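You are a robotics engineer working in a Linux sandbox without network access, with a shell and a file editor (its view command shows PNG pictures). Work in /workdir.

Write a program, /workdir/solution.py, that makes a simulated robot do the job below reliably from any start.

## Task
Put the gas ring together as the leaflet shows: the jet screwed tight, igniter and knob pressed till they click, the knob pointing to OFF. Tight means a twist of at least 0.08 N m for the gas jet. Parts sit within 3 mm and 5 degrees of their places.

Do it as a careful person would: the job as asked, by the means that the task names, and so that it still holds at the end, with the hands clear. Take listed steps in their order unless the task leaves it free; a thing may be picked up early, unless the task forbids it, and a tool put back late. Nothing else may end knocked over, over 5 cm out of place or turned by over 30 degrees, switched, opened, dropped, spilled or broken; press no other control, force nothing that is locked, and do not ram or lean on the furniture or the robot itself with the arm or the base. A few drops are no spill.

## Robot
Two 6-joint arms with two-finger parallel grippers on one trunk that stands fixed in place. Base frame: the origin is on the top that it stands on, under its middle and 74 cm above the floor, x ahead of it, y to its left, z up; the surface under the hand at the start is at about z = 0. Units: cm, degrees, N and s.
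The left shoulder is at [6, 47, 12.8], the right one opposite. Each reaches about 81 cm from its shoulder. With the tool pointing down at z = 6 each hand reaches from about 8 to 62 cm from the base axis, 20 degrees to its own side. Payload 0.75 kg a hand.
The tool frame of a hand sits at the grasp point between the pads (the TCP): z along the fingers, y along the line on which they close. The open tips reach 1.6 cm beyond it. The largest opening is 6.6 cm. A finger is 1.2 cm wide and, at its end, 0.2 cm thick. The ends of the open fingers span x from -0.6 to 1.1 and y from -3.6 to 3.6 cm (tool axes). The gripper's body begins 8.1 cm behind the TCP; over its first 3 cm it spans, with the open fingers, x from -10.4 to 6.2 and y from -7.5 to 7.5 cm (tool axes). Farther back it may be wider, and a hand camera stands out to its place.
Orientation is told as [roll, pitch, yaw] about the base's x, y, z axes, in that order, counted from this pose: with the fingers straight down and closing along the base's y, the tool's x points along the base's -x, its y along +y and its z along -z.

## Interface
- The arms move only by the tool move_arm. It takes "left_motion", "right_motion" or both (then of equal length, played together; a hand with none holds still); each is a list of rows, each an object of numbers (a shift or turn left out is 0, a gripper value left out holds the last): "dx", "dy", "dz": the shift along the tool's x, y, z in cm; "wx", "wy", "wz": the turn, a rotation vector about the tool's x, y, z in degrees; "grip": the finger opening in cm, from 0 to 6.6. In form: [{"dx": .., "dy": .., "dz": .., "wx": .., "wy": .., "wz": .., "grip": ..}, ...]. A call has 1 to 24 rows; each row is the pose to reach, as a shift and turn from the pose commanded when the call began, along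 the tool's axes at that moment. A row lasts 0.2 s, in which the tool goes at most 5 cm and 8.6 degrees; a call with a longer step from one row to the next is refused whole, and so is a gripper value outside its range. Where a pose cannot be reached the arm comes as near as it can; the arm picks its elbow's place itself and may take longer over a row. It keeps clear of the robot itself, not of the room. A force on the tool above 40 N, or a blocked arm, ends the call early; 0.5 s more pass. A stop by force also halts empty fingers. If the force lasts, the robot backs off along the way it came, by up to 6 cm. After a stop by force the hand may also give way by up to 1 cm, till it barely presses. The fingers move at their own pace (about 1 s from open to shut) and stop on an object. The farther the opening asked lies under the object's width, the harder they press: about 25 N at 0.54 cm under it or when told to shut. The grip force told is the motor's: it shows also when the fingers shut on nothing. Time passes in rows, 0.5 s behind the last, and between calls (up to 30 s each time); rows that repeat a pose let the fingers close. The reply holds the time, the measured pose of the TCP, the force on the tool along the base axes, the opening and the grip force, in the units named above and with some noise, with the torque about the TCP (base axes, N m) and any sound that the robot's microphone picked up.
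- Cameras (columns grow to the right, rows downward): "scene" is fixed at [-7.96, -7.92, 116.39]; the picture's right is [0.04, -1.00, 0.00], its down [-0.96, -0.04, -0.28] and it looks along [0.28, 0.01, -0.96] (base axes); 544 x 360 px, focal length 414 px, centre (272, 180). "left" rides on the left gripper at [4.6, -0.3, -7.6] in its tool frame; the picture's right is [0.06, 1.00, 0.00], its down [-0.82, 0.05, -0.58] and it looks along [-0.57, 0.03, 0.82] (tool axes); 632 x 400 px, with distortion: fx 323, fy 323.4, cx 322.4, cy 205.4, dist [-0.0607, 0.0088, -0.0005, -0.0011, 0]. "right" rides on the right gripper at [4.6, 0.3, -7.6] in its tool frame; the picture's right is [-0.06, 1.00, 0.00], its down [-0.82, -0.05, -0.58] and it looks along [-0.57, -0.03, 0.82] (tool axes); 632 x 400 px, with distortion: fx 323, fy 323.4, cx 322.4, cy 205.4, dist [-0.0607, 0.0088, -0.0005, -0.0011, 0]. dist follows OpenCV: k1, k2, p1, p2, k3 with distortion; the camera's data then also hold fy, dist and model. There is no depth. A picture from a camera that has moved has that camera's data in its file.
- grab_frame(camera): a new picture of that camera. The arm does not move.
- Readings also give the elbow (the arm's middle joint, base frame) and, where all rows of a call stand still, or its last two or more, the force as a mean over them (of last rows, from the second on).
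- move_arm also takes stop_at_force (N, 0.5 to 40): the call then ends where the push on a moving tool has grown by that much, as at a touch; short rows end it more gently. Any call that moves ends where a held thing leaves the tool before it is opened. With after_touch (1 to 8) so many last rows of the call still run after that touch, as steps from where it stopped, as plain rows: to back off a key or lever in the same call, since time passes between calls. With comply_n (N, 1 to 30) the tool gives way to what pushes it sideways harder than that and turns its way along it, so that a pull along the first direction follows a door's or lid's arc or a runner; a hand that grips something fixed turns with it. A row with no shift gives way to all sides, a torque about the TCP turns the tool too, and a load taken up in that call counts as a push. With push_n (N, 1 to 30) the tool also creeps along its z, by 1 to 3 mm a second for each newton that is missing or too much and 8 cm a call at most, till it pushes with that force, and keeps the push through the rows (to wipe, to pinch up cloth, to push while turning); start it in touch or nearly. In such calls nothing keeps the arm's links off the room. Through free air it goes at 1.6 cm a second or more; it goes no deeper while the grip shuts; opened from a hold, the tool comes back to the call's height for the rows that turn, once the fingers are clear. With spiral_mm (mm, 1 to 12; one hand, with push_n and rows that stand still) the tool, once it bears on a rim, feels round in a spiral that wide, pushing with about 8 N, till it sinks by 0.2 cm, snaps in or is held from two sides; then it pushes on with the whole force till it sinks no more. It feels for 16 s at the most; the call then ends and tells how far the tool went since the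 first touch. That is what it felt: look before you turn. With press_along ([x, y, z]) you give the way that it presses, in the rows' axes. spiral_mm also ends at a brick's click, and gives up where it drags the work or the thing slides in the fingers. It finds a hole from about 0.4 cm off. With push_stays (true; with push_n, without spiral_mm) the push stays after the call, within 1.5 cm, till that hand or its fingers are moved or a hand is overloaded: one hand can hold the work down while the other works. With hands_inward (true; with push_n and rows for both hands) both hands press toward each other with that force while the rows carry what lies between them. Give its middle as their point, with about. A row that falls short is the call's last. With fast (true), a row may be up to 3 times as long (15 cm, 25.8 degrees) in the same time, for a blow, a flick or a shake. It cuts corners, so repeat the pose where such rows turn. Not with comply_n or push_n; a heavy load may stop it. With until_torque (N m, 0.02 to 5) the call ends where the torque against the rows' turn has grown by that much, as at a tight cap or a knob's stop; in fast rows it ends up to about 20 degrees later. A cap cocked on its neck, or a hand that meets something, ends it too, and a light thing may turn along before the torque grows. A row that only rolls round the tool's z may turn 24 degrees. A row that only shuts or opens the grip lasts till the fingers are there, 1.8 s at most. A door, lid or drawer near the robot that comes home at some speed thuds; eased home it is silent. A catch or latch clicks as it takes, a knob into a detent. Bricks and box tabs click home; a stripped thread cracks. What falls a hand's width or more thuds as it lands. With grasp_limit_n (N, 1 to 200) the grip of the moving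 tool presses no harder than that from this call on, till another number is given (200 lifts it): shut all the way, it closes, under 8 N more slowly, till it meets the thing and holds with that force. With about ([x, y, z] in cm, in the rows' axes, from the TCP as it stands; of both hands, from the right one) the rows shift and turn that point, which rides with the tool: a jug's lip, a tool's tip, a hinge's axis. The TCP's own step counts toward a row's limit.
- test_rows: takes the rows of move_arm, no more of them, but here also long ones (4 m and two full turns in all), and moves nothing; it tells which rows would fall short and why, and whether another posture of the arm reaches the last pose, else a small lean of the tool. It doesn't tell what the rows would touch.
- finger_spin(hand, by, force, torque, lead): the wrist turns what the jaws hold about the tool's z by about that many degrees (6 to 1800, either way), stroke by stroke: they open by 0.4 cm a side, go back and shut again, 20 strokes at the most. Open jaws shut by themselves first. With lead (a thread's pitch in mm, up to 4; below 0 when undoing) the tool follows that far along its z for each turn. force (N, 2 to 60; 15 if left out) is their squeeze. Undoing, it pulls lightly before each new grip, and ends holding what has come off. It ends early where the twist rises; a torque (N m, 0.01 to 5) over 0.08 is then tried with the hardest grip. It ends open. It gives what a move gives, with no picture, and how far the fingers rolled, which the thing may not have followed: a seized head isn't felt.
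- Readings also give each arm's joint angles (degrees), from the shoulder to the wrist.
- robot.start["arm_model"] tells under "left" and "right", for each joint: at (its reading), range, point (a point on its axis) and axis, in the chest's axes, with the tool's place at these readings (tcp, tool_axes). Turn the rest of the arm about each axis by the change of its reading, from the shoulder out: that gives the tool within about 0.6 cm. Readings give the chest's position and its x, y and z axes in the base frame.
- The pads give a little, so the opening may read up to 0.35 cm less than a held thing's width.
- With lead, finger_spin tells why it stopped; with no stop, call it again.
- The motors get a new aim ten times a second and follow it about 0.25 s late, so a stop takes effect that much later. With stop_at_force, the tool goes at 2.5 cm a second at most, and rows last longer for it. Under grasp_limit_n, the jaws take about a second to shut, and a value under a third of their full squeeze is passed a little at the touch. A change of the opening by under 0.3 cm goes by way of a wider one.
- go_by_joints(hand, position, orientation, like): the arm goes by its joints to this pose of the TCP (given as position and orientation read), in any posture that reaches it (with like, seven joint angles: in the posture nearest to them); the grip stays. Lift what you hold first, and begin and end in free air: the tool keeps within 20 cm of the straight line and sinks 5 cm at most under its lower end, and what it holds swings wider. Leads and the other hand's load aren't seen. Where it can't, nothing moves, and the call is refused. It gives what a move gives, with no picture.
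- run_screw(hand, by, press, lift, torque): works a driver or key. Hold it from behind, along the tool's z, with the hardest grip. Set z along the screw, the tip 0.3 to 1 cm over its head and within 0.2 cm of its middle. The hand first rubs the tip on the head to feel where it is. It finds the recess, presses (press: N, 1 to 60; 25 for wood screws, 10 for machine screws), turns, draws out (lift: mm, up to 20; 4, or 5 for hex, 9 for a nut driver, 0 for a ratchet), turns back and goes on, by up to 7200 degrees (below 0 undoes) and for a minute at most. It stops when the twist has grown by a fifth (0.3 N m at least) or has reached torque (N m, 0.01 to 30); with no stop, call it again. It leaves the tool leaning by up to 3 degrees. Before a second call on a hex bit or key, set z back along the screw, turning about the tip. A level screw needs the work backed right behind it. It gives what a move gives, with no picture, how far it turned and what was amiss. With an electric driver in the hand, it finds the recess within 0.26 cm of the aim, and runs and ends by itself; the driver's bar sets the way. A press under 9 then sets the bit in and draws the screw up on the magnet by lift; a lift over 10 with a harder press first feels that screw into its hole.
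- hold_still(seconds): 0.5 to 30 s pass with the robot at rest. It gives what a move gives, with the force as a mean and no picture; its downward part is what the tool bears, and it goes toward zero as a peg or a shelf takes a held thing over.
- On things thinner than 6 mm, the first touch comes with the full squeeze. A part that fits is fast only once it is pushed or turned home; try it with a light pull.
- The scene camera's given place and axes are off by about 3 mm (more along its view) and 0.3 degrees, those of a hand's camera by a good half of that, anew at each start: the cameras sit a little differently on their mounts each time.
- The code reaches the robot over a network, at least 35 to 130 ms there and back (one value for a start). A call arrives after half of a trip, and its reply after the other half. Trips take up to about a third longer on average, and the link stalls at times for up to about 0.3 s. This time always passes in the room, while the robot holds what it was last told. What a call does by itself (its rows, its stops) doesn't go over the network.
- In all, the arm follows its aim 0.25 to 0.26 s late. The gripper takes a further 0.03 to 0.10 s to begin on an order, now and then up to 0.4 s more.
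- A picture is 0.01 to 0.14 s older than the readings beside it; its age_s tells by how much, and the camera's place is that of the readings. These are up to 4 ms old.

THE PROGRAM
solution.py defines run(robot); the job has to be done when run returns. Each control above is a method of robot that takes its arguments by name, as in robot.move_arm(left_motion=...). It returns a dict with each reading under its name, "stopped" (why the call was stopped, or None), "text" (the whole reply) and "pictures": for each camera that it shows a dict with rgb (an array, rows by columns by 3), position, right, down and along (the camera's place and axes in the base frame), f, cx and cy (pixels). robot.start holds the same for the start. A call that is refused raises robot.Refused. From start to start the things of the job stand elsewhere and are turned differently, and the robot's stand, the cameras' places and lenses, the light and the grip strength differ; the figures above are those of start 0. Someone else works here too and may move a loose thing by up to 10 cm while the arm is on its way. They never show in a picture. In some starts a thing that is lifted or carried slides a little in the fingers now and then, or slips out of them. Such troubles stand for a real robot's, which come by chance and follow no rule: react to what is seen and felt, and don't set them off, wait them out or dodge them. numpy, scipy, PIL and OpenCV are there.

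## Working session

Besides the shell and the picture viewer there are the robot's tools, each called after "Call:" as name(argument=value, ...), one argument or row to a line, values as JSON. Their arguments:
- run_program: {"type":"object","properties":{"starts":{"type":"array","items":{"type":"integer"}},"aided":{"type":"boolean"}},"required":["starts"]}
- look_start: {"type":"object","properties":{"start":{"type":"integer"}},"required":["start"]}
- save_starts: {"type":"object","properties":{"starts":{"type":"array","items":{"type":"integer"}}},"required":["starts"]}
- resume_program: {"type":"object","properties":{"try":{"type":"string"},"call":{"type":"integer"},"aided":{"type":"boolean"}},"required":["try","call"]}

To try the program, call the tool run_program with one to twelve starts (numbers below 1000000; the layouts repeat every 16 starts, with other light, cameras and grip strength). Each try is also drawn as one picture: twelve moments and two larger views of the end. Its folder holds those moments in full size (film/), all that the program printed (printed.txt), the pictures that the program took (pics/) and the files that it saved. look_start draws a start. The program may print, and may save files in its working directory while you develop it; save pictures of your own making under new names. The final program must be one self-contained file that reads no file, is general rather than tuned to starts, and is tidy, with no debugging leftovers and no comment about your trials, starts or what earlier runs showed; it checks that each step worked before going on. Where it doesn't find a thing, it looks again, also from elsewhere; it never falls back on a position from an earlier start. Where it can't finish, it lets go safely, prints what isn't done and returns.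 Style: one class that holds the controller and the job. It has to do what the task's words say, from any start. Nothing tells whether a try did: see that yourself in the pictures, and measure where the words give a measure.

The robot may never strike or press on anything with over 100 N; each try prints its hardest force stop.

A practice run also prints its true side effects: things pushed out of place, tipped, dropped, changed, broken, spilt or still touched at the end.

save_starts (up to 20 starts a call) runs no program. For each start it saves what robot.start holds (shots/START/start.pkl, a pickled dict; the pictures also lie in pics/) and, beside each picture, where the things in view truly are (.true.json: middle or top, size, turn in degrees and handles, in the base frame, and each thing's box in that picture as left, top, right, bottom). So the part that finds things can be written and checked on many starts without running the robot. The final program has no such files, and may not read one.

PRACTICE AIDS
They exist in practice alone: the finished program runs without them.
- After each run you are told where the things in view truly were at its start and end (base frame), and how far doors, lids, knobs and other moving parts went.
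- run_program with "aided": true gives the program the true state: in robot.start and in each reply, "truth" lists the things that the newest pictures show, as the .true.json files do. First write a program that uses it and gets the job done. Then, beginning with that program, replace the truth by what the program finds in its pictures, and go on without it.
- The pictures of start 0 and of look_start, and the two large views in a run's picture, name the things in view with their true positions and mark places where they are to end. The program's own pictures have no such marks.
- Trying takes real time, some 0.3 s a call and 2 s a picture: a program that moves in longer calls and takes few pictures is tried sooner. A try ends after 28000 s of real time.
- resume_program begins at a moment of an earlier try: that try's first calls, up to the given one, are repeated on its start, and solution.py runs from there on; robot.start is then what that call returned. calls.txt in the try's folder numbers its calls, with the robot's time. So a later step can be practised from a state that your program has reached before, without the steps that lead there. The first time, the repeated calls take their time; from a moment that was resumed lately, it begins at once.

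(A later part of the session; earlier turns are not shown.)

```bash
cd /workdir; ls; wc -l src/*.py
```

```text
B.pkl
R.pkl
__pycache__
ba0.pkl
ba0.py
baseP.pkl
basefits2.pkl
dev.py
ds.py
e_sink.py
exp.py
exp2.py
lib0.py
lib1.py
mont.py
mount.pkl
pics
runs
shapefit.py
shots
solution.py
src
start0
t1.py
t10.py
t11.py
t12.py
t13.py
t14.py
t15.py
t16.py
t17.py
t18.py
t19.py
t2.py
t20.py
t21.py
t22.py
t23.py
t24.py
t25.py
t26.py
t27.py
t3.py
t4.py
t5.py
t6.py
t7.py
t8.py
t9.py
v
  271 src/a_geom.py
   65 src/b_kin.py
  119 src/c_models.py
  115 src/d_vision.py
   96 src/d_world.py
   86 src/d_xfind.py
  255 src/e_ctrl.py
  142 src/f_plan.py
   68 src/g_see.py
  151 src/g_survey.py
 1368 total
```

```bash
cd /workdir; cat src/a_geom.py src/b_kin.py src/c_models.py
```

```text
import itertools
import re
from types import SimpleNamespace as Record

import cv2
import numpy as np
from scipy.optimize import least_squares
from scipy.spatial import ConvexHull
from scipy.spatial.distance import cdist
from scipy.spatial.transform import Rotation

# ---------------------------------------------------------------- poses (4 x 4, cm)

EX, EY, EZ = np.eye(3)
TOOL_DOWN = np.diag([-1.0, 1.0, -1.0])


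def unit(v):
    v = np.asarray(v, float)
    return v / np.maximum(np.linalg.norm(v, axis=-1, keepdims=True), 1e-12)


def pose(position=(0, 0, 0), axes=None):
    T = np.eye(4)
    T[:3, 3] = position
    if axes is not None:
        T[:3, :3] = axes
    return T


def rotation(vector):
    """Matrix of a rotation vector given in degrees."""
    return cv2.Rodrigues(np.radians(np.asarray(vector, float)))[0]


def rotation_vector(R):
    return Rotation.from_matrix(R[:3, :3]).as_rotvec(degrees=True)


def turned(axis, degrees):
    return pose(axes=rotation(np.asarray(axis) * degrees))


def on_table(place):
    """The pose of something that stands on the table at (x, y, turn)."""
    return pose((place[0], place[1], 0), rotation(place[2] * EZ))


def inverse(T):
    return pose(-T[:3, :3].T @ T[:3, 3], T[:3, :3].T)


def apply(T, points):
    return np.asarray(points, float) @ T[:3, :3].T + T[:3, 3]


def shifted(T, shift):
    return pose(T[:3, 3] + shift, T[:3, :3])


def nudged(T, step):
    """T shifted by step[:3] and turned about its own origin by step[3:], both along the outer axes."""
    return pose(T[:3, 3] + step[:3], rotation(step[3:]) @ T[:3, :3])


def difference(A, B):
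    """The step that nudges B onto A."""
    return np.r_[A[:3, 3] - B[:3, 3], rotation_vector(A[:3, :3] @ B[:3, :3].T)]


def swing(a, b):
    """Smallest rotation that takes the direction a to b."""
    cross = np.cross(unit(a), unit(b))
    if np.linalg.norm(cross) < 1e-9:
        return np.eye(3) if np.dot(a, b) > 0 else rotation(180 * EX)
    return rotation(unit(cross) * angle_between(a, b))


def angle_between(a, b):
    return float(np.degrees(np.arccos(np.clip(unit(a) @ unit(b), -1, 1))))


def wrap(degrees, period=360):
    return (degrees + period / 2) % period - period / 2


def heading(v):
    return float(np.degrees(np.arctan2(v[1], v[0])))


def tool_axes(roll_pitch_yaw):
    return Rotation.from_euler("xyz", roll_pitch_yaw, degrees=True).as_matrix() @ TOOL_DOWN


# ---------------------------------------------------------------- cameras


def make_view(picture):
    """A picture with its lens and its pose T (x right, y down, z along the view)."""
    axes = np.array([picture["right"], picture["down"], picture["along"]], float).T
    u, _, vt = np.linalg.svd(axes)
    lens = np.array([[picture["f"], 0, picture["cx"]], [0, picture.get("fy", picture["f"]), picture["cy"]], [0, 0, 1.0]])
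    rgb = np.asarray(picture["rgb"])[..., :3].astype(np.float32)
    return Record(T=pose(picture["position"], u @ vt), lens=lens, rgb=rgb, free=np.ones(rgb.shape[:2], np.float32),
                  dist=np.array(picture.get("dist", np.zeros(5)), float), slopes={})


def to_pixels(view, points):
    """Pixels of points given in the camera's frame; points far outside the view are sent off the picture."""
    z = np.maximum(points[..., 2], 1e-3)
    x, y = points[..., 0] / z, points[..., 1] / z
    k1, k2, p1, p2, k3 = view.dist
    r2 = np.minimum(x * x + y * y, 3.0)
    radial = 1 + r2 * (k1 + r2 * (k2 + r2 * k3))
    x, y = x * radial + 2 * p1 * x * y + p2 * (r2 + 2 * x * x), y * radial + p1 * (r2 + 2 * y * y) + 2 * p2 * x * y
    uv = np.stack([view.lens[0, 0] * x + view.lens[0, 2], view.lens[1, 1] * y + view.lens[1, 2]], -1)
    return np.where(((points[..., 2] > 0.5) & (r2 < 3.0))[..., None], uv, -1e4)


def project(view, points):
    return to_pixels(view, apply(inverse(view.T), points))


def camera_rays(view, pixels):
    flat = cv2.undistortPoints(np.asarray(pixels, float).reshape(-1, 1, 2), view.lens, view.dist)[:, 0]
    return unit(np.c_[flat, np.ones(len(flat))])


def on_level(view, pixels, z):
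    """Where the rays through these pixels meet the level z."""
    rays = camera_rays(view, pixels) @ view.T[:3, :3].T
    return view.T[:3, 3] + rays * ((z - view.T[2, 3]) / np.minimum(rays[:, 2], -1e-3))[:, None]


def sample(image, pixels):
    """Bilinear values at pixels (any shape, last axis u, v); zero off the picture."""
    pixels = np.asarray(pixels, np.float32)
    flat = pixels.reshape(-1, 2)
    count = len(flat)
    width = min(max(count, 1), 4096)
    padded = np.zeros((max(-(-count // width), 1) * width, 2), np.float32)
    padded[:count] = flat
    values = cv2.remap(image, padded.reshape(-1, width, 2), None, cv2.INTER_LINEAR)
    return values.reshape(len(padded), -1)[:count].reshape(pixels.shape[:-1] + image.shape[2:])


# ---------------------------------------------------------------- solids


def lathe(colour, profile, at=(0, 0), rims=None, outlined=True):
    """Solid of revolution about a vertical axis; profile runs from the bottom round the outside to the top.
    rims lists the profile's corners that make edges worth matching (all, if left out)."""
    profile = np.array(profile, float)
    rims = [i for i in (range(len(profile)) if rims is None else rims) if profile[i, 0] > 0]
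    at, (radius, top), bottom = np.array([at[0], at[1], 0.0]), profile.max(0), profile[:, 1].min()
    return Record(colour=colour, profile=profile, at=at, rims=rims, outlined=outlined, faces=None,
                  low=at + (-radius, -radius, bottom), high=at + (radius, radius, top))


def block(colour, corners, lines=()):
    """Convex solid round these corners; lines are its edges worth matching."""
    corners = np.array(corners, float)
    planes = np.unique(ConvexHull(corners).equations.round(7), axis=0)
    return Record(colour=colour, profile=None, corners=corners, faces=(planes[:, :3], -planes[:, 3]),
                  lines=np.array(lines, float).reshape(-1, 2, 3), low=corners.min(0), high=corners.max(0))


def prism(colour, outline, low, high, T=np.eye(4)):
    """Block over a convex outline, with all its edges, at the pose T."""
    lines = loop(outline, low) + loop(outline, high) + [((*p, low), (*p, high)) for p in outline]
    return block(colour, apply(T, upright(outline, low, high)), apply(T, lines))


def upright(outline, low, high):
    return [(x, y, z) for z in (low, high) for x, y in outline]


def loop(outline, z):
    return [((*a, z), (*b, z)) for a, b in zip(outline, outline[1:] + outline[:1])]


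def rectangle(x0, x1, y0, y1):
    return [(x0, y0), (x1, y0), (x1, y1), (x0, y1)]


def cast(solids, origin, rays):
    """Distance to the first surface along each ray, and the number of the solid met (-1 for none)."""
    nearest, which = np.full(len(rays), np.inf), np.full(len(rays), -1)
    with np.errstate(all="ignore"):
        for number, solid in enumerate(solids):
            if solid.faces is not None:
                normals, offsets = solid.faces
                speed = rays @ normals.T
                t = (offsets - normals @ origin) / speed
                enter, leave = np.where(speed < 0, t, -np.inf).max(1), np.where(speed > 0, t, np.inf).min(1)
                t = np.where((enter < leave) & (enter > 0), enter, np.inf)
            else:
                (r0, z0), (r1, z1) = solid.profile.T, np.roll(solid.profile, -1, 0).T
                z1 = np.where(np.abs(z1 - z0) < 1e-3, z0 + 1e-3, z1)
                slope, o = (r1 - r0) / (z1 - z0), origin - solid.at
                start, growth = r0 + slope * (o[2] - z0), rays[:, 2:] * slope
                a = np.sum(rays[:, :2] ** 2, 1)[:, None] - growth ** 2
                b = (rays[:, :2] @ o[:2])[:, None] - start * growth
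                root = np.sqrt(b * b - a * (o[:2] @ o[:2] - start ** 2))
                t = np.stack([(-b - root) / a, (-b + root) / a])
                share = (o[2] + t * rays[:, 2:] - z0) / (z1 - z0)
                t = np.where((share >= 0) & (share <= 1) & (t > 0) & (r0 + r1 > 0), t, np.inf).min((0, 2))
            which = np.where(t < nearest, number, which)
            nearest = np.minimum(t, nearest)
    return nearest, which


def first_hit(things, eye, rays):
    """Distance along each ray to the first of these things (solids, pose)."""
    return np.min([cast(solids, apply(inverse(T), eye), rays @ T[:3, :3])[0] for solids, T in things], 0)


def edge_candidates(solids, eye, spacing):
    """Points and directions along all creases and outlines of the solids, as seen from eye."""
    points, tangents, lines = [], [], []
    for solid in solids:
        if solid.faces is not None:
            lines += list(solid.lines)
            continue
        for r, z in solid.profile[solid.rims]:
            a = np.linspace(0, 2 * np.pi, int(np.clip(2 * np.pi * r / spacing, 12, 90)), endpoint=False)
            points.append(solid.at + np.c_[r * np.cos(a), r * np.sin(a), np.full(len(a), z)])
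            tangents.append(np.c_[-np.sin(a), np.cos(a), np.zeros(len(a))])
        o = eye - solid.at
        for (r0, z0), (r1, z1) in zip(solid.profile, np.roll(solid.profile, -1, 0)):
            if solid.outlined and z1 - z0 > 0.25 and r0 + r1 > 0:
                cosine = (r0 + (r1 - r0) / (z1 - z0) * (o[2] - z0)) / max(np.hypot(o[0], o[1]), 1e-6)
                if abs(cosine) < 1:
                    for a in np.arctan2(o[1], o[0]) + np.array([1, -1]) * np.arccos(cosine):
                        way = np.array([np.cos(a), np.sin(a), 0])
                        lines.append((solid.at + r0 * way + z0 * EZ, solid.at + r1 * way + z1 * EZ))
    for a, b in lines:
        count = int(np.clip(np.linalg.norm(b - a) / spacing, 1, 30))
        points.append(a + np.outer((np.arange(count) + 0.5) / count, b - a))
        tangents.append(np.tile(unit(b - a), (count, 1)))
    return np.vstack(points), np.vstack(tangents)


def visible_edges(solids, view, in_camera, spacing=4.0, hiders=()):
    """Edge points of a thing (pose in_camera) that the view shows, with the picture's normal at each and the
    colours on its two sides ("" for background). hiders are (solids, pose in the camera) of things in the way."""
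    back = inverse(in_camera)
    eye = back[:3, 3]
    pixel = max(np.linalg.norm(eye), 6.0) / view.lens[0, 0]
    points, tangents = edge_candidates(solids, eye, spacing * pixel)
    uv = to_pixels(view, apply(in_camera, points))
    along = to_pixels(view, apply(in_camera, points + 0.01 * tangents)) - uv
    keep = (sample(view.free, uv) > 0.99) & (np.linalg.norm(along, axis=1) > 0.002 / pixel)
    points, uv, along = points[keep], uv[keep], unit(along[keep])
    normals = np.c_[along[:, 1], -along[:, 0]]
    if not len(points):
        return Record(points=points, normals=normals, behind=np.array([], str), ahead=np.array([], str), open=np.zeros(0, bool))
    rays = camera_rays(view, np.vstack([uv + step * normals for step in (-0.15, 0.15, -1.2, 1.2)]))
    depth, which = (v.reshape(4, -1) for v in cast(solids, eye, rays @ back[:3, :3].T))
    distance = np.linalg.norm(points - eye, axis=1)
    keep = depth[:2].min(0) > distance - 0.25 - 4 * pixel
    keep &= np.abs(depth[:2] - distance).min(0) < 0.35 + 4 * pixel
    for other, where in hiders:
        frame = inverse(where)
        for side in rays.reshape(4, -1, 3)[2:]:
            keep &= cast(other, frame[:3, 3], side @ frame[:3, :3].T)[0] > distance
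    colours = np.array([solid.colour for solid in solids] + [""])[which[2:]]
    with np.errstate(invalid="ignore"):
        step = ~(np.abs(depth[0] - depth[1]) < 0.3)
    return Record(points=points[keep], normals=normals[keep], behind=colours[0, keep], ahead=colours[1, keep],
                  open=step[keep])


# ---------------------------------------------------------------- the arms

HANDS = ("left", "right")
SIDE = {"left": 1.0, "right": -1.0}
OTHER = {"left": "right", "right": "left"}
PAD_Z = 1.05
HOVER = 4.0
WIDE = 6.6
PARKED = (35, 41, 22)
UPPER_ARM, FOREARM, HAND_LENGTH = np.array([6.0, 0.0, 30.0]), 30.0, 19.97
JOINT_LOW = np.array([-175.0, -104, 2, -175, -105, -175])
JOINT_HIGH = np.array([175.0, 70, 178, 175, 126, 175])


def shoulder(hand):
    return np.array([6.0, 47.0 * SIDE[hand], 12.8])


def arm_frames(hand, q):
    """Frames of the upper arm, the forearm, the rolled forearm, the wrist and the tool at the six joint angles q."""
    s = -SIDE[hand]
    upper = pose(shoulder(hand)) @ turned(EZ, s * q[0]) @ turned(EY, q[1])
    fore = upper @ pose(UPPER_ARM) @ turned(EY, q[2])
    rolled = fore @ pose(FOREARM * EZ) @ turned(EZ, s * q[3])
    wrist = rolled @ turned(EY, q[4])
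    return upper, fore, rolled, wrist, wrist @ turned(EZ, s * q[5]) @ pose(HAND_LENGTH * EZ)


def forward(hand, q):
    return arm_frames(hand, q)[-1]


def joints_for(hand, T):
    """Joint angles (elbow up, wrist not flipped) for a tool pose, or None beyond the arm's length."""
    s = -SIDE[hand]
    w = T[:3, 3] - HAND_LENGTH * T[:3, 2] - shoulder(hand)
    upper, span = np.linalg.norm(UPPER_ARM), np.linalg.norm(w)
    if not 2 < span < upper + FOREARM - 0.05:
        return None
    crank = np.degrees(np.arctan2(UPPER_ARM[0], UPPER_ARM[2]))
    at_shoulder = np.degrees(np.arccos((span ** 2 + upper ** 2 - FOREARM ** 2) / (2 * span * upper)))
    bend = np.degrees(np.arccos((span ** 2 - upper ** 2 - FOREARM ** 2) / (2 * upper * FOREARM)))
    q1, q2, q3 = heading(w), heading([w[2], np.hypot(w[0], w[1])]) - at_shoulder - crank, bend + crank
    M = (rotation(q1 * EZ) @ rotation((q2 + q3) * EY)).T @ T[:3, :3]
    q5 = np.degrees(np.arccos(np.clip(M[2, 2], -1, 1)))
    return np.array([s * q1, q2, q3, s * heading(M[:2, 2]), q5, s * heading([-M[2, 0], M[2, 1]])])


def friction_band(hand, q):
    """Middle and half width of the band in which each joint rests beside its command (degrees):
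    gravity pulls it off, and friction grows with that load."""
    upper, fore, rolled, wrist, tool = arm_frames(hand, q)
    outward, hang = np.cross(upper[:3, 1], EZ), np.cross(EZ, tool[:3, 2] - 0.25 * tool[:3, 0])
    elbow = 0.55 * fore[:3, 2] @ outward + 0.25 * tool[:3, 2] @ outward
    sag = np.array([0, 0.9 * np.sin(np.radians(q[1] + 11.3)) + 0.8 * elbow, elbow,
                    -0.55 * SIDE[hand] * hang @ rolled[:3, 2], 0.55 * hang @ wrist[:3, 1], 0])
    return sag, np.array([0.18, 0.25, 0.2, 0.18, 0.17, 0.2]) + 0.5 * np.abs(sag)


def jacobian(hand, q, point=(0, 0, 0)):
    """The step (cm, degrees) of a point of the tool for one degree of each joint."""
    T = forward(hand, q) @ pose(point)
    return np.array([difference(forward(hand, q + d) @ pose(point), T) for d in 0.01 * np.eye(6)]).T / 0.01


# ---------------------------------------------------------------- shapes of the hand and of the parts (cm)

CAMERA_MOUNT = {"left": pose((4.67, -0.27, -7.62), rotation((-28.12, -26.45, 83.61))),
                "right": pose((4.65, 0.27, -7.60), rotation((-26.90, -28.55, 90.18)))}


def finger_solids(width, knuckles=False):
    solids = []
    for side in (1, -1):
        c = np.array([(0.85, -0.01, 1.6), (-0.146, -0.01, 1.6), (0.85, 0.15, 1.6), (-0.146, 0.15, 1.6),
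                      (-3.106, 0.82, -6.5), (1.946, 2.684, -4.0), (-3.1, 2.7, -6.5), (1.9, 0.6, -4.0)])
        c = (c + (0, width / 2, 0)) * (1, side, 1)
        solids.append(block("black", c, [c[[0, 1]], c[[0, 2]], (c[1], (c[1] + 3 * c[4]) / 4), (c[2], (2 * c[2] + 3 * c[5]) / 5)]))
        if knuckles:
            corners = [(x, side * (width / 2 + y), z) for x, z, inner in ((2.5, -4.3, 0.4), (3.3, -5.4, 0.4), (3.3, -7.5, 0.6),
                                                                           (-3.1, -6.4, 0.81), (-3.1, -7.5, 0.9), (1.5, -3.6, 0.55))
                       for y in (inner, 4.2)]
            solids.append(block("black", corners, []))
    return solids


# The base's frame: on the table under the middle of the well, x away from the knob.
DECK, WELL_FLOOR, STUB_TOP, SOCKET_TOP, SPINDLE_TOP = 6.0, 4.57, 6.28, 5.36, 7.5
SOCKET_X, SPINDLE_X, FOOT = -3.69, -12.5, 8.2
BASE_OUTLINE = rectangle(-15.5, 10.5, -11.5, 11.5)


def base_solids():
    def arc(x, y, start):
        return [(x + 1.12 * np.cos(a), y + 1.12 * np.sin(a)) for a in np.radians(start + np.arange(0, 91, 30))]

    back, front = arc(9.29, -10.33, 270) + arc(9.29, 10.33, 0), arc(-14.36, 10.33, 90) + arc(-14.36, -10.33, 180)
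    mark = rectangle(-10.41, -9.86, -0.12, 0.12)
    decks = (back + [(7.2, 11.45), (7.2, -11.45)], front + [(-7.2, 11.45), (-7.2, -11.45)],
             rectangle(-7.2, 7.2, 7.2, 11.45), rectangle(-7.2, 7.2, -11.45, -7.2))
    return [
        block("white", upright(back + front, 0, WELL_FLOOR), loop(back + front, DECK)),
        lathe("white", [(7.09, WELL_FLOOR), (10.2, WELL_FLOOR), (10.2, DECK), (7.08, DECK)], rims=[0, 3], outlined=False),
        *(block("white", upright(deck, WELL_FLOOR, DECK), []) for deck in decks),
        lathe("steel", [(0, WELL_FLOOR), (1.09, WELL_FLOOR), (1.09, 5.47), (0, 5.47)]),
        lathe("brass", [(0, 5.47), (0.37, 5.47), (0.37, 6.2), (0.29, STUB_TOP), (0, STUB_TOP)]),
        lathe("brass", [(0.38, WELL_FLOOR), (0.585, WELL_FLOOR), (0.585, SOCKET_TOP), (0.38, SOCKET_TOP)], (SOCKET_X, 0), [0, 1, 2]),
        lathe("brass", [(0, DECK), (0.81, DECK), (0.81, 6.06), (0.295, 6.06), (0.295, 7.44), (0.175, 7.56), (0, 7.56)],
              (SPINDLE_X, 0), [1, 2, 4, 5]),
        block("red", upright(mark, DECK, DECK + 0.002), loop(mark, DECK + 0.002)),
        *(lathe("black", [(0.626, DECK), (0.993, DECK), (0.993, 6.5), (0.626, 6.5)], (x, y))
          for x in (FOOT, -FOOT) for y in (FOOT, -FOOT))]


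BASE = base_solids()


def support_solids():
    fin = [(8.57, 1.92), (8.57, 3.8), (8.0, 4.48), (3.8, 4.48), (3.8, 4.0), (6.2, 1.92)]
    solids = []
    for T in (turned(EZ, quarter) for quarter in (0, 90, 180, 270)):
        solids += [prism("black", rectangle(7.8, 8.58, -8.58, 8.58), 1.76, 2.53, T),
                   prism("black", fin, -0.28, 0.28, T @ turned(EX, 90)),
                   lathe("black", [(0, 0), (0.52, 0), (0.52, 1.76), (0, 1.76)], apply(T, (FOOT, FOOT, 0))[:2], [1])]
    return solids


def spot(colour, radius, z, at=(0, 0)):
    return lathe(colour, [(0, z), (radius, z), (radius, z + 0.002), (0, z + 0.002)], at, [2])


POINTER = rectangle(0.3, 1.66, -0.137, 0.137)
SHAPES = {
    "gas jet": [lathe("brass", [(0, 0), (0.83, 0), (0.83, 1.22), (0.62, 1.22), (0.3, 1.66), (0, 1.66)], rims=[1, 2, 4])],
    "drip bowl": [lathe("black", [(1.7, 0), (5.85, 0), (6.9, 1.5), (7.59, 1.5), (7.59, 1.63), (6.74, 1.63), (5.71, 0.13),
                                  (1.9, 0.13), (1.9, 1.6), (1.7, 1.6)], rims=[3, 4, 5, 6, 8]),
                  spot("hole", 0.8, 0.13, (SOCKET_X, 0))],
    "igniter": [lathe("white", [(0, 0.7), (0.5, 0.7), (0.5, 2.75), (0.4, 2.85), (0, 2.85)], rims=[1, 2]),
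                lathe("steel", [(0, 0), (0.31, 0), (0.31, 0.7), (0, 0.7)], rims=[1]),
                lathe("steel", [(0, 2.85), (0.105, 2.85), (0.105, 3.36), (0, 3.36)], rims=[2])],
    "burner body": [lathe("steel", [(1.16, 0), (1.6, 0), (1.6, 2.21), (3.0, 2.21), (3.0, 2.79), (2.3, 2.79), (2.3, 3.2),
                                    (2.02, 3.38), (2.02, 2.79), (1.16, 2.79)])],
    "flame crown": [lathe("brass", [(2.425, 0), (3.0, 0), (3.0, 1.22), (2.425, 1.22)])],
    "burner cover": [lathe("black", [(0, 0), (2.3, 0), (2.3, 0.65), (2.985, 0.65), (2.985, 1.17), (2.7, 1.4), (0, 1.4)], rims=[1, 3, 4])],
    "pan support": support_solids(),
    "control knob": [lathe("black", [(0, 0), (1.885, 0), (1.885, 0.46), (1.76, 0.66), (0, 0.66)], rims=[1, 2]),
                     lathe("black", [(0, 0.66), (0.7, 0.66), (0.7, 1.55), (0, 1.55)], rims=[], outlined=False),
                     prism("black", rectangle(-1.73, 1.73, -0.445, 0.445), 0.66, 2.3),
                     block("white", upright(POINTER, 2.3, 2.302), loop(POINTER, 2.302))]}


def hold(point, width, opening, yaws=range(0, 360, 15), tilts=range(-70, 71, 5), pad=0.3):
    """A way to grip a part: the point of it between the pads, its width there, and how far the fingers open."""
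    return Record(point=np.array(point, float), width=width, opening=opening, yaws=yaws, tilts=tilts, pad=pad)


ANY_TURN = range(0, 360, 15)
# In the leaflet's order. seat: the part's place in the base's frame; turns: the turns about its axis that it may have there;
# entry: how far above its seat the part first meets something.
PARTS = {
    "gas jet": Record(seat=(0, 0, 5.62), turns=ANY_TURN, entry=0.7, holds=[hold((0, 0, 0.8), 1.66, 3.4, pad=0.0)]),
    "drip bowl": Record(seat=(0, 0, WELL_FLOOR), turns=(0,), entry=1.45, holds=[hold((0, 0, 1.15), 4.0, 5.6)]),
    "igniter": Record(seat=(SOCKET_X, 0, SOCKET_TOP - 0.7), turns=ANY_TURN, entry=0.7, holds=[hold((0, 0, 2.2), 1.0, 2.8)]),
    "burner body": Record(seat=(0, 0, WELL_FLOOR), turns=ANY_TURN, entry=1.6, holds=[hold((0, 0, 2.7), 6.0, 6.6)]),
    "flame crown": Record(seat=(0, 0, 7.43), turns=ANY_TURN, entry=0.6, holds=[hold((0, 0, 0.9), 6.0, 6.6)]),
    "burner cover": Record(seat=(0, 0, 8.05), turns=ANY_TURN, entry=0.65, holds=[hold((0, 0, 1.1), 5.97, 6.6)]),
    "pan support": Record(seat=(0, 0, DECK), turns=(0, 90, 180, 270), entry=0.5,
                          holds=[hold(apply(turned(EZ, a), (6.2, 0, 3.55)), 4.77, 6.2, (a + 90, a + 270), range(-15, 16, 5), 0.35)
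                                 for a in (0, 90, 180, 270)]),
    "control knob": Record(seat=(SPINDLE_X, 0, 6.2), turns=(0,), entry=1.35, holds=[hold((0, 0, 1.4), 1.4, 3.2, (0, 180), range(-25, 26, 5))])}
for _name, _part in PARTS.items():
    _part.solids = SHAPES[_name]
    _part.height = max(solid.high[2] for solid in _part.solids)
    _part.radius = max(solid.high[0] for solid in _part.solids)
    _part.round = len(_part.turns) > 4
    _part.points = edge_candidates(_part.solids, np.array([0, 0, 1e3]), 1.5)[0]

# The tilts at which each part can rest, each with the turns that make it look different.
AROUND = range(0, 360, 30)
RESTS = {"gas jet": {0: (0,), 90: range(0, 360, 45)}, "drip bowl": {0: range(0, 360, 15)}, "igniter": {0: (0,), 90: AROUND},
         "burner body": {0: (0,), 57: AROUND, 180: (0,)}, "flame crown": {0: (0,)}, "burner cover": {0: (0,)},
         "pan support": {0: (0,)}, "control knob": {0: range(0, 360, 20)}}
```

```bash
cd /workdir; cat src/d_vision.py src/d_world.py src/d_xfind.py
```

```text
# ---------------------------------------------------------------- matching edges


def tones(rgb):
    """Log brightness, yellowness and redness."""
    r, g, b = np.moveaxis(np.log(rgb + 6), -1, 0)
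    return (r + g + b) / 3, g - b, r - g


def ramp(value, low, high):
    return np.clip((value - low) / (high - low), 0, 1)


def edge_profiles(view, uv, edges, reach):
    """Strength of a fitting edge at whole-pixel steps (-reach .. reach) along the normal of each edge point."""
    steps = np.arange(-reach - 2, reach + 3.0)
    line = uv[:, None] + edges.normals[:, None] * steps[:, None]
    across = 0.8 * edges.normals[:, None, ::-1] * [1, -1]
    rgb = (sample(view.rgb, line - across) + sample(view.rgb, line) + sample(view.rgb, line + across)) / 3
    free = sample(view.free, line) > 0.99
    strength = np.linalg.norm(rgb[:, 3:-1] - rgb[:, 1:-3], axis=2)
    light, yellow, red = (tone[:, :-4] - tone[:, 4:] for tone in tones(rgb))
    gate = np.ones_like(strength)
    for colour, change in (("black", -2.5 * light), ("brass", 3 * yellow), ("red", 3 * red)):
        sign = ((edges.behind == colour).astype(float) - (edges.ahead == colour))[:, None]
        gate = np.where(sign != 0, ramp(sign * change, 0.1, 0.7), gate)
    level = rgb.mean((1, 2))[:, None] + 40
    return strength, gate * (free[:, :-4] & free[:, 4:]) * np.tanh(3 * strength / level)


def find_edges(view, uv, edges, reach):
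    """For each edge point the offset of the best edge along its normal, and how clear that edge is (0 to 1)."""
    strength, score = edge_profiles(view, uv, edges, reach + 1)
    before, here, after = strength[:, :-2], strength[:, 1:-1], strength[:, 2:]
    steps = np.arange(-reach, reach + 1.0)
    score = score[:, 1:-1] * ((here >= before) & (here > after))
    best = np.argmax(score * np.exp(-0.7 * (steps / reach) ** 2), 1)
    rows = np.arange(len(uv))
    a, b, c = before[rows, best], here[rows, best], after[rows, best]
    return steps[best] + np.clip(0.5 * (a - c) / np.minimum(a - 2 * b + c, -1e-6), -0.5, 0.5), score[rows, best]


def trust(edges):
    """Outlines between two colours count fully, creases within one colour little."""
    return np.where(edges.behind != edges.ahead, 1.0, np.where(edges.open, 0.35, 0.15))


def fit_edges(sights, start, prior, reaches=(8, 5, 3, 2), spacing=4.0):
    """Fits parameters to the pictures. Each sight is (view, solids, parameters -> pose in the camera, hiders);
    prior(parameters) gives further residuals in standard deviations.
    Returns the parameters, their covariance, and for each sight the share and count of its outline that is matched."""
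    x = np.array(start, float)
    for reach in reaches:
        found = []
        for view, solids, place, hiders in sights:
            edges = visible_edges(solids, view, place(x), spacing, hiders)
            uv = to_pixels(view, apply(place(x), edges.points))
            offset, score = find_edges(view, uv, edges, reach)
            found.append(Record(view=view, place=place, edges=edges, score=score, aim=uv + offset[:, None] * edges.normals))

        def misses(p):
            return [np.sum((to_pixels(f.view, apply(f.place(p), f.edges.points)) - f.aim) * f.edges.normals, 1) for f in found]

        weight = np.concatenate([f.score * trust(f.edges) for f in found]) / EDGE_NOISE ** 2
        for scale in (0.5 * reach, 0.3 * reach, 0.22 * reach):
            now, extra = np.concatenate(misses(x)), prior(x)
            slope = np.array([np.r_[np.concatenate(misses(x + d)) - now, prior(x + d) - extra] for d in 1e-3 * np.eye(len(x))]).T / 1e-3
            w = np.r_[weight * (2.0 / reach) / (1 + (now / scale) ** 2) ** 2, np.ones(len(extra))]
            information = slope.T @ (slope * w[:, None]) + 1e-6 * np.eye(len(x))
            x = x - np.linalg.solve(information, slope.T @ (w * np.r_[now, extra]))
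    shares = []
    for f, miss in zip(found, misses(x)):
        outline = trust(f.edges) == 1
        matched = outline & (np.abs(miss) < 1.0) & (f.score > 0.12)
        weight = trust(f.edges)
        quality = weight @ (np.exp(-miss ** 2) * ramp(f.score, 0.05, 0.35)) / (weight.sum() + 4)
        shares.append(Record(share=matched.sum() / max(outline.sum(), 1), count=int(matched.sum()), quality=quality))
    return x, np.linalg.inv(information), shares


EDGE_NOISE = 0.8


def tone_slopes(view, blur):
    if blur not in view.slopes:
        tone = np.dstack(tones(cv2.GaussianBlur(view.rgb, (0, 0), blur))).astype(np.float32)
        clear = cv2.erode(view.free, np.ones((2 * int(1.5 * blur + 1) + 1,) * 2, np.uint8))[..., None]
        view.slopes[blur] = [cv2.Sobel(tone, cv2.CV_32F, *way, scale=blur / 3.2) * clear for way in ((1, 0), (0, 1))]
    return view.slopes[blur]


def search_shift(view, solids, in_camera, radius, step=2.0, hiders=(), spacing=7.0):
    """Slides a thing's outline over the picture. Returns its score (0 to 1) and its pose at the best place."""
    edges = visible_edges(solids, view, in_camera, spacing, hiders)
    use = trust(edges) > 0.2
    if use.sum() < 6:
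        return 0.0, in_camera
    grid = np.arange(-int(radius / step), int(radius / step) + 1) * step
    shifts = np.array([(u, v) for u in grid for v in grid if np.hypot(u, v) <= radius + 1e-6])
    where = to_pixels(view, apply(in_camera, edges.points[use]))[:, None] + shifts
    along_u, along_v = (sample(slope, where) for slope in tone_slopes(view, 0.6 * step))
    normals = edges.normals[use]
    rise = along_u * normals[:, 0, None, None] + along_v * normals[:, 1, None, None]
    response = np.sqrt(rise ** 2 @ np.array([1.0, 6.0, 6.0]))
    for colour, change in (("black", 0.6 * rise[..., 0]), ("brass", -0.8 * rise[..., 1]), ("red", -rise[..., 2])):
        sign = ((edges.behind[use] == colour).astype(float) - (edges.ahead[use] == colour))[:, None]
        response = np.where(sign != 0, np.maximum(sign * change, 0), response)
    weight = trust(edges)[use]
    scores = weight @ np.tanh(3.5 * response) / weight.sum()
    best = int(np.argmax(scores))
    middle = np.median(where[:, len(shifts) // 2], 0)
    a, b = camera_rays(view, [middle, middle + shifts[best]])
    return float(scores[best]), pose(axes=swing(a, b)) @ in_camera


# ---------------------------------------------------------------- room and clearance

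ROOMY = 1.5


def distance_to(solid, points):
    """Distance of points from a solid; below zero inside."""
    if solid.faces is not None:
        return (points @ solid.faces[0].T - solid.faces[1]).max(1)
    local = points - solid.at
    p = np.c_[np.hypot(local[:, 0], local[:, 1]), local[:, 2]][:, None] - solid.profile
    side = np.roll(solid.profile, -1, 0) - solid.profile
    along = np.clip(np.sum(p * side, 2) / np.sum(side * side, 1), 0, 1)
    distance = np.linalg.norm(p - along[..., None] * side, axis=2).min(1)
    crossed = ((p[..., 1] > 0) != (p[..., 1] > side[:, 1])) & (p[..., 0] < p[..., 1] * side[:, 0] / (side[:, 1] + 1e-12))
    return np.where(crossed.sum(1) % 2, -distance, distance)


def clearance(spheres, obstacles):
    """Least gap (ROOMY at most) between spheres (x, y, z, radius) and obstacles (solids, pose)."""
    least, reach = ROOMY, spheres[:, 3:] + ROOMY
    for solids, T in obstacles:
        local = (spheres[:, :3] - T[:3, 3]) @ T[:3, :3]
        low, high = np.array([s.low for s in solids]), np.array([s.high for s in solids])
        near = np.flatnonzero(np.all((local + reach > low.min(0)) & (local - reach < high.max(0)), 1))
        if len(near):
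            touches = np.all(((local + reach)[near, None] > low) & ((local - reach)[near, None] < high), 2)
            for number in np.flatnonzero(touches.any(0)):
                some = near[touches[:, number]]
                least = min(least, (distance_to(solids[number], local[some]) - spheres[some, 3]).min())
    return least


def moved(T, spheres):
    return np.c_[apply(T, spheres[:, :3]), spheres[:, 3]]


HAND_BODY = np.array([(x, y, -9.8, 2.7) for x in (-1.7, 1.7) for y in (-6, -3, 0, 3, 6)]
                     + [(5.3, y, -8.3, 2.0) for y in (-0.6, 0.6)] + [(-9, y, -12.2, 3.6) for y in (-1, 1)]
                     + [(-5, 0, -12.5, 2.8), (0, 0, -14, 4.0), (0, 0, -19.5, 4.3)])
FINGER = np.array([(x0 + (x1 - x0) * u, y0 + (y1 - y0) * v, z, radius)
                   for z, x0, x1, y0, y1, radius in ((1.55, -0.15, 0.85, 0.05, 0.15, 0.05), (1.0, -0.35, 0.95, 0.05, 0.4, 0.05),
                                                     (0.3, -0.6, 1.1, 0.1, 0.7, 0.05), (-0.6, -0.9, 1.25, 0.2, 1.1, 0.1),
                                                     (-1.7, -1.3, 1.45, 0.3, 1.6, 0.2), (-2.9, -1.7, 1.7, 0.5, 2.1, 0.3),
                                                     (-4.2, -2.2, 2.3, 0.7, 2.5, 0.5), (-5.6, -2.6, 2.7, 1.0, 2.3, 0.9))
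                   for u in (0, 0.5, 1) for v in (0, 1)])


def finger_spheres(width):
    one = FINGER + (0, width / 2, 0, 0)
    return np.vstack([one, one * (1, -1, 1, 1)])


def arm_spheres(hand, q, carried):
    """Spheres that fill the arm and its hand; carried are further ones that ride on the tool."""
    upper, fore, _, _, tool = arm_frames(hand, q)
    links = [(*apply(upper, (x, 0, z)), 4.6) for x, z in ((0, 12), (0, 18), (0, 24), (0, 29.5), (6, 30))]
    links += [(*apply(fore, (0, 0, z)), 4.3) for z in (6, 12, 18, 24)]
    return np.vstack([links, moved(tool, np.vstack([HAND_BODY, carried]))])


def blank(view, mask, spheres):
    """Clears the mask where the picture shows these spheres."""
    spheres = moved(inverse(view.T), spheres)
    for pixel, (x, y, depth, radius) in zip(to_pixels(view, spheres[:, :3]), spheres):
        if depth > radius:
            size = view.lens[0, 0] * (radius + 0.5) * np.linalg.norm((x, y, depth)) / depth ** 2
            cv2.circle(mask, tuple(map(int, pixel)), int(size), 0, -1)


def surface_spheres(solids, radius):
    points = edge_candidates(solids, np.array([0, 0, 1e3]), 1.5)[0]
    return np.c_[points, np.full(len(points), radius)]


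def joint_strain(q):
    """How awkward a posture is: 0 for an easy one, infinite for one that the arm cannot hold."""
    if q is None:
        return np.inf
    room = np.minimum(q - JOINT_LOW, JOINT_HIGH - q)
    if room.min() < 3 or q[2] < 26 or q[4] < 14 or abs(q[3]) > 110:
        return np.inf
    return float(np.sum(ramp(12 - room, 0, 9) ** 2) + 2 * ramp(50 - q[2], 0, 24) ** 2 + ramp(40 - q[4], 0, 26) ** 2
                 + 0.3 * (q[3] / 60) ** 2 + 0.15 * (q[5] / 120) ** 2)


TABLE = [block("wood", upright(rectangle(-60, 140, -140, 140), -30, 0))]
BOARD_TOP = 1.0
BOARD = [block("blue", upright(rectangle(-15, 15, -12.5, 12.5), 0, BOARD_TOP), loop(rectangle(-15, 15, -12.5, 12.5), BOARD_TOP))]
LEAFLET = [block("paper", [(x, y, z) for x, z in ((-9.65, 0), (9.65, 0), (0, 26.5)) for y in (-25, 25)])]
LEAFLET_ON_BASE = pose((24.2, 0, 0))
WALL = [block("wall", upright(rectangle(-100, 150, 0, 40), 0, 120))]
MAST = [lathe("robot", [(0, 0), (6, 0), (6, 12), (5, 16), (5, 70), (0, 70)])]
PEDESTALS = [lathe("robot", [(0, 0), (10.5, 0), (11.8, 4), (11.8, 9), (7, 13), (5.5, 17), (0, 17)], shoulder(hand)[:2]) for hand in HANDS]


# ---------------------------------------------------------------- spotting things on the table

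GRID = 0.25
PLAN = np.stack(np.meshgrid(np.arange(0, 68, GRID), np.arange(-72, 82, GRID), indexing="ij"), -1)


def from_above(view, mask, z):
    """The picture laid onto the level z of PLAN, and where that holds."""
    points = np.dstack([PLAN, np.full(PLAN.shape[:2], z)])
    pixels, ray = project(view, points), points - view.T[:3, 3]
    distance = np.linalg.norm(ray, axis=2)
    rgb = cv2.GaussianBlur(view.rgb, (0, 0), float(np.clip(0.08 * view.lens[0, 0] / abs(ray[0, 0, 2]), 0.5, 3)))
    return sample(rgb, pixels), (sample(mask, pixels) > 0.99) & (distance < 56) & (ray[..., 2] < -0.45 * distance)


def likeness(view, rgb, colour):
    """A measure that is greater on things of that colour than on the table or on a board. The fingers tell what is grey."""
    light, yellow, red = tones(rgb)
    if colour == "black":
        return -2.5 * light
    if colour == "brass":
        return 5 * (yellow - 0.7 * red)
    _, grey_yellow, grey_red = tones(4 * view.rgb[view.free < 0.5].mean(0))
    return -4 * np.hypot(yellow - grey_yellow, red - grey_red) + (2.5 if colour == "white" else 1.2) * light


def contrast_peaks(measure, valid, pairs, count=3):
    """Places on PLAN where the measure is greater at the first than at the second point of the pairs, as (score, x, y)."""
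    rows, columns = (np.flatnonzero(valid.any(axis)) for axis in (1, 0))
    if not len(rows):
        return []
    box = slice(rows[0], rows[-1] + 1), slice(columns[0], columns[-1] + 1)
    steps = np.round(np.asarray(pairs) / GRID).astype(int)
    margin, (height, width) = np.abs(steps).max(), valid[box].shape
    padded = np.pad(np.where(valid, measure, np.nan)[box].astype(np.float32), margin, constant_values=np.nan)
    total, seen = np.zeros((2, height, width), np.float32)
    for pair in steps + margin:
        inner, outer = (padded[i:i + height, j:j + width] for i, j in pair)
        step = np.tanh(inner - outer)
        total += np.nan_to_num(step)
        seen += ~np.isnan(step)
    score = cv2.GaussianBlur(total / np.maximum(seen, 0.75 * len(pairs)), (0, 0), 0.8)
    i, j = np.nonzero((score > 0.3) & (score == cv2.dilate(score, np.ones((9, 9), np.uint8))))
    return sorted(zip(score[i, j], *PLAN[box][i, j].T), reverse=True)[:count]


def ring_pairs(inner, outer, count=12):
    return [(inner * way, outer * way) for way in (rotation(a * EZ)[:2, 0] for a in np.arange(count) * 360 / count)]


def frame_pairs(turn):
    return [(apply(turned(EZ, turn + quarter), [(FOOT, y, 0), (FOOT + out, y, 0)])[:, :2])
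            for quarter in (0, 90, 180, 270) for y, out in ((-6, -1.3), (-3, 1.3), (3, -1.3), (6, 1.3))]


# How each part shows from above: its colour, the height of what shows, and for each turn pairs of points on and beside it.
SIGNS = {"gas jet": ("brass", 0.8, {0: ring_pairs(0.4, 1.7)}),
         "drip bowl": ("black", 1.2, {0: ring_pairs(6.3, 8.8, 16)}),
         "igniter": ("white", 1.2, {0: ring_pairs(0.1, 1.3)}),
         "burner body": ("steel", 2.6, {0: ring_pairs(2.3, 4.4)}),
         "flame crown": ("brass", 0.9, {0: ring_pairs(2.7, 4.1) + ring_pairs(2.7, 1.2, 6)}),
         "burner cover": ("black", 1.0, {0: ring_pairs(2.1, 4.1)}),
         "pan support": ("black", 2.2, {turn: frame_pairs(turn) for turn in range(0, 90, 5)}),
         "control knob": ("black", 0.8, {0: ring_pairs(1.1, 3.0)})}


def spot_part(name, view, mask, level):
    """Places where the part may lie on that level, as (score, point, turn), the likeliest first."""
    colour, height, patterns = SIGNS[name]
    rgb, valid = from_above(view, mask, level + height)
    measure, spots = likeness(view, rgb, colour), []
    for score, x, y, turn in sorted(((*peak, turn) for turn, pairs in patterns.items()
                                     for peak in contrast_peaks(measure, valid, pairs)), reverse=True):
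        if all(np.hypot(x - point[0], y - point[1]) > 1.5 for _, point, _ in spots):
            spots.append((float(score), np.array([x, y, level + height]), turn))
    return spots[:3]


def resting(name, tilt, turn, point, level):
    """The pose of a part that rests on that level, its axis tilted toward the heading turn, its middle over point."""
    part = PARTS[name]
    T = turned(EZ, turn) @ turned(EY, tilt)
    middle = apply(T, part.height / 2 * EZ)
    return shifted(T, (point[0] - middle[0], point[1] - middle[1], level - apply(T, part.points)[:, 2].min()))
```

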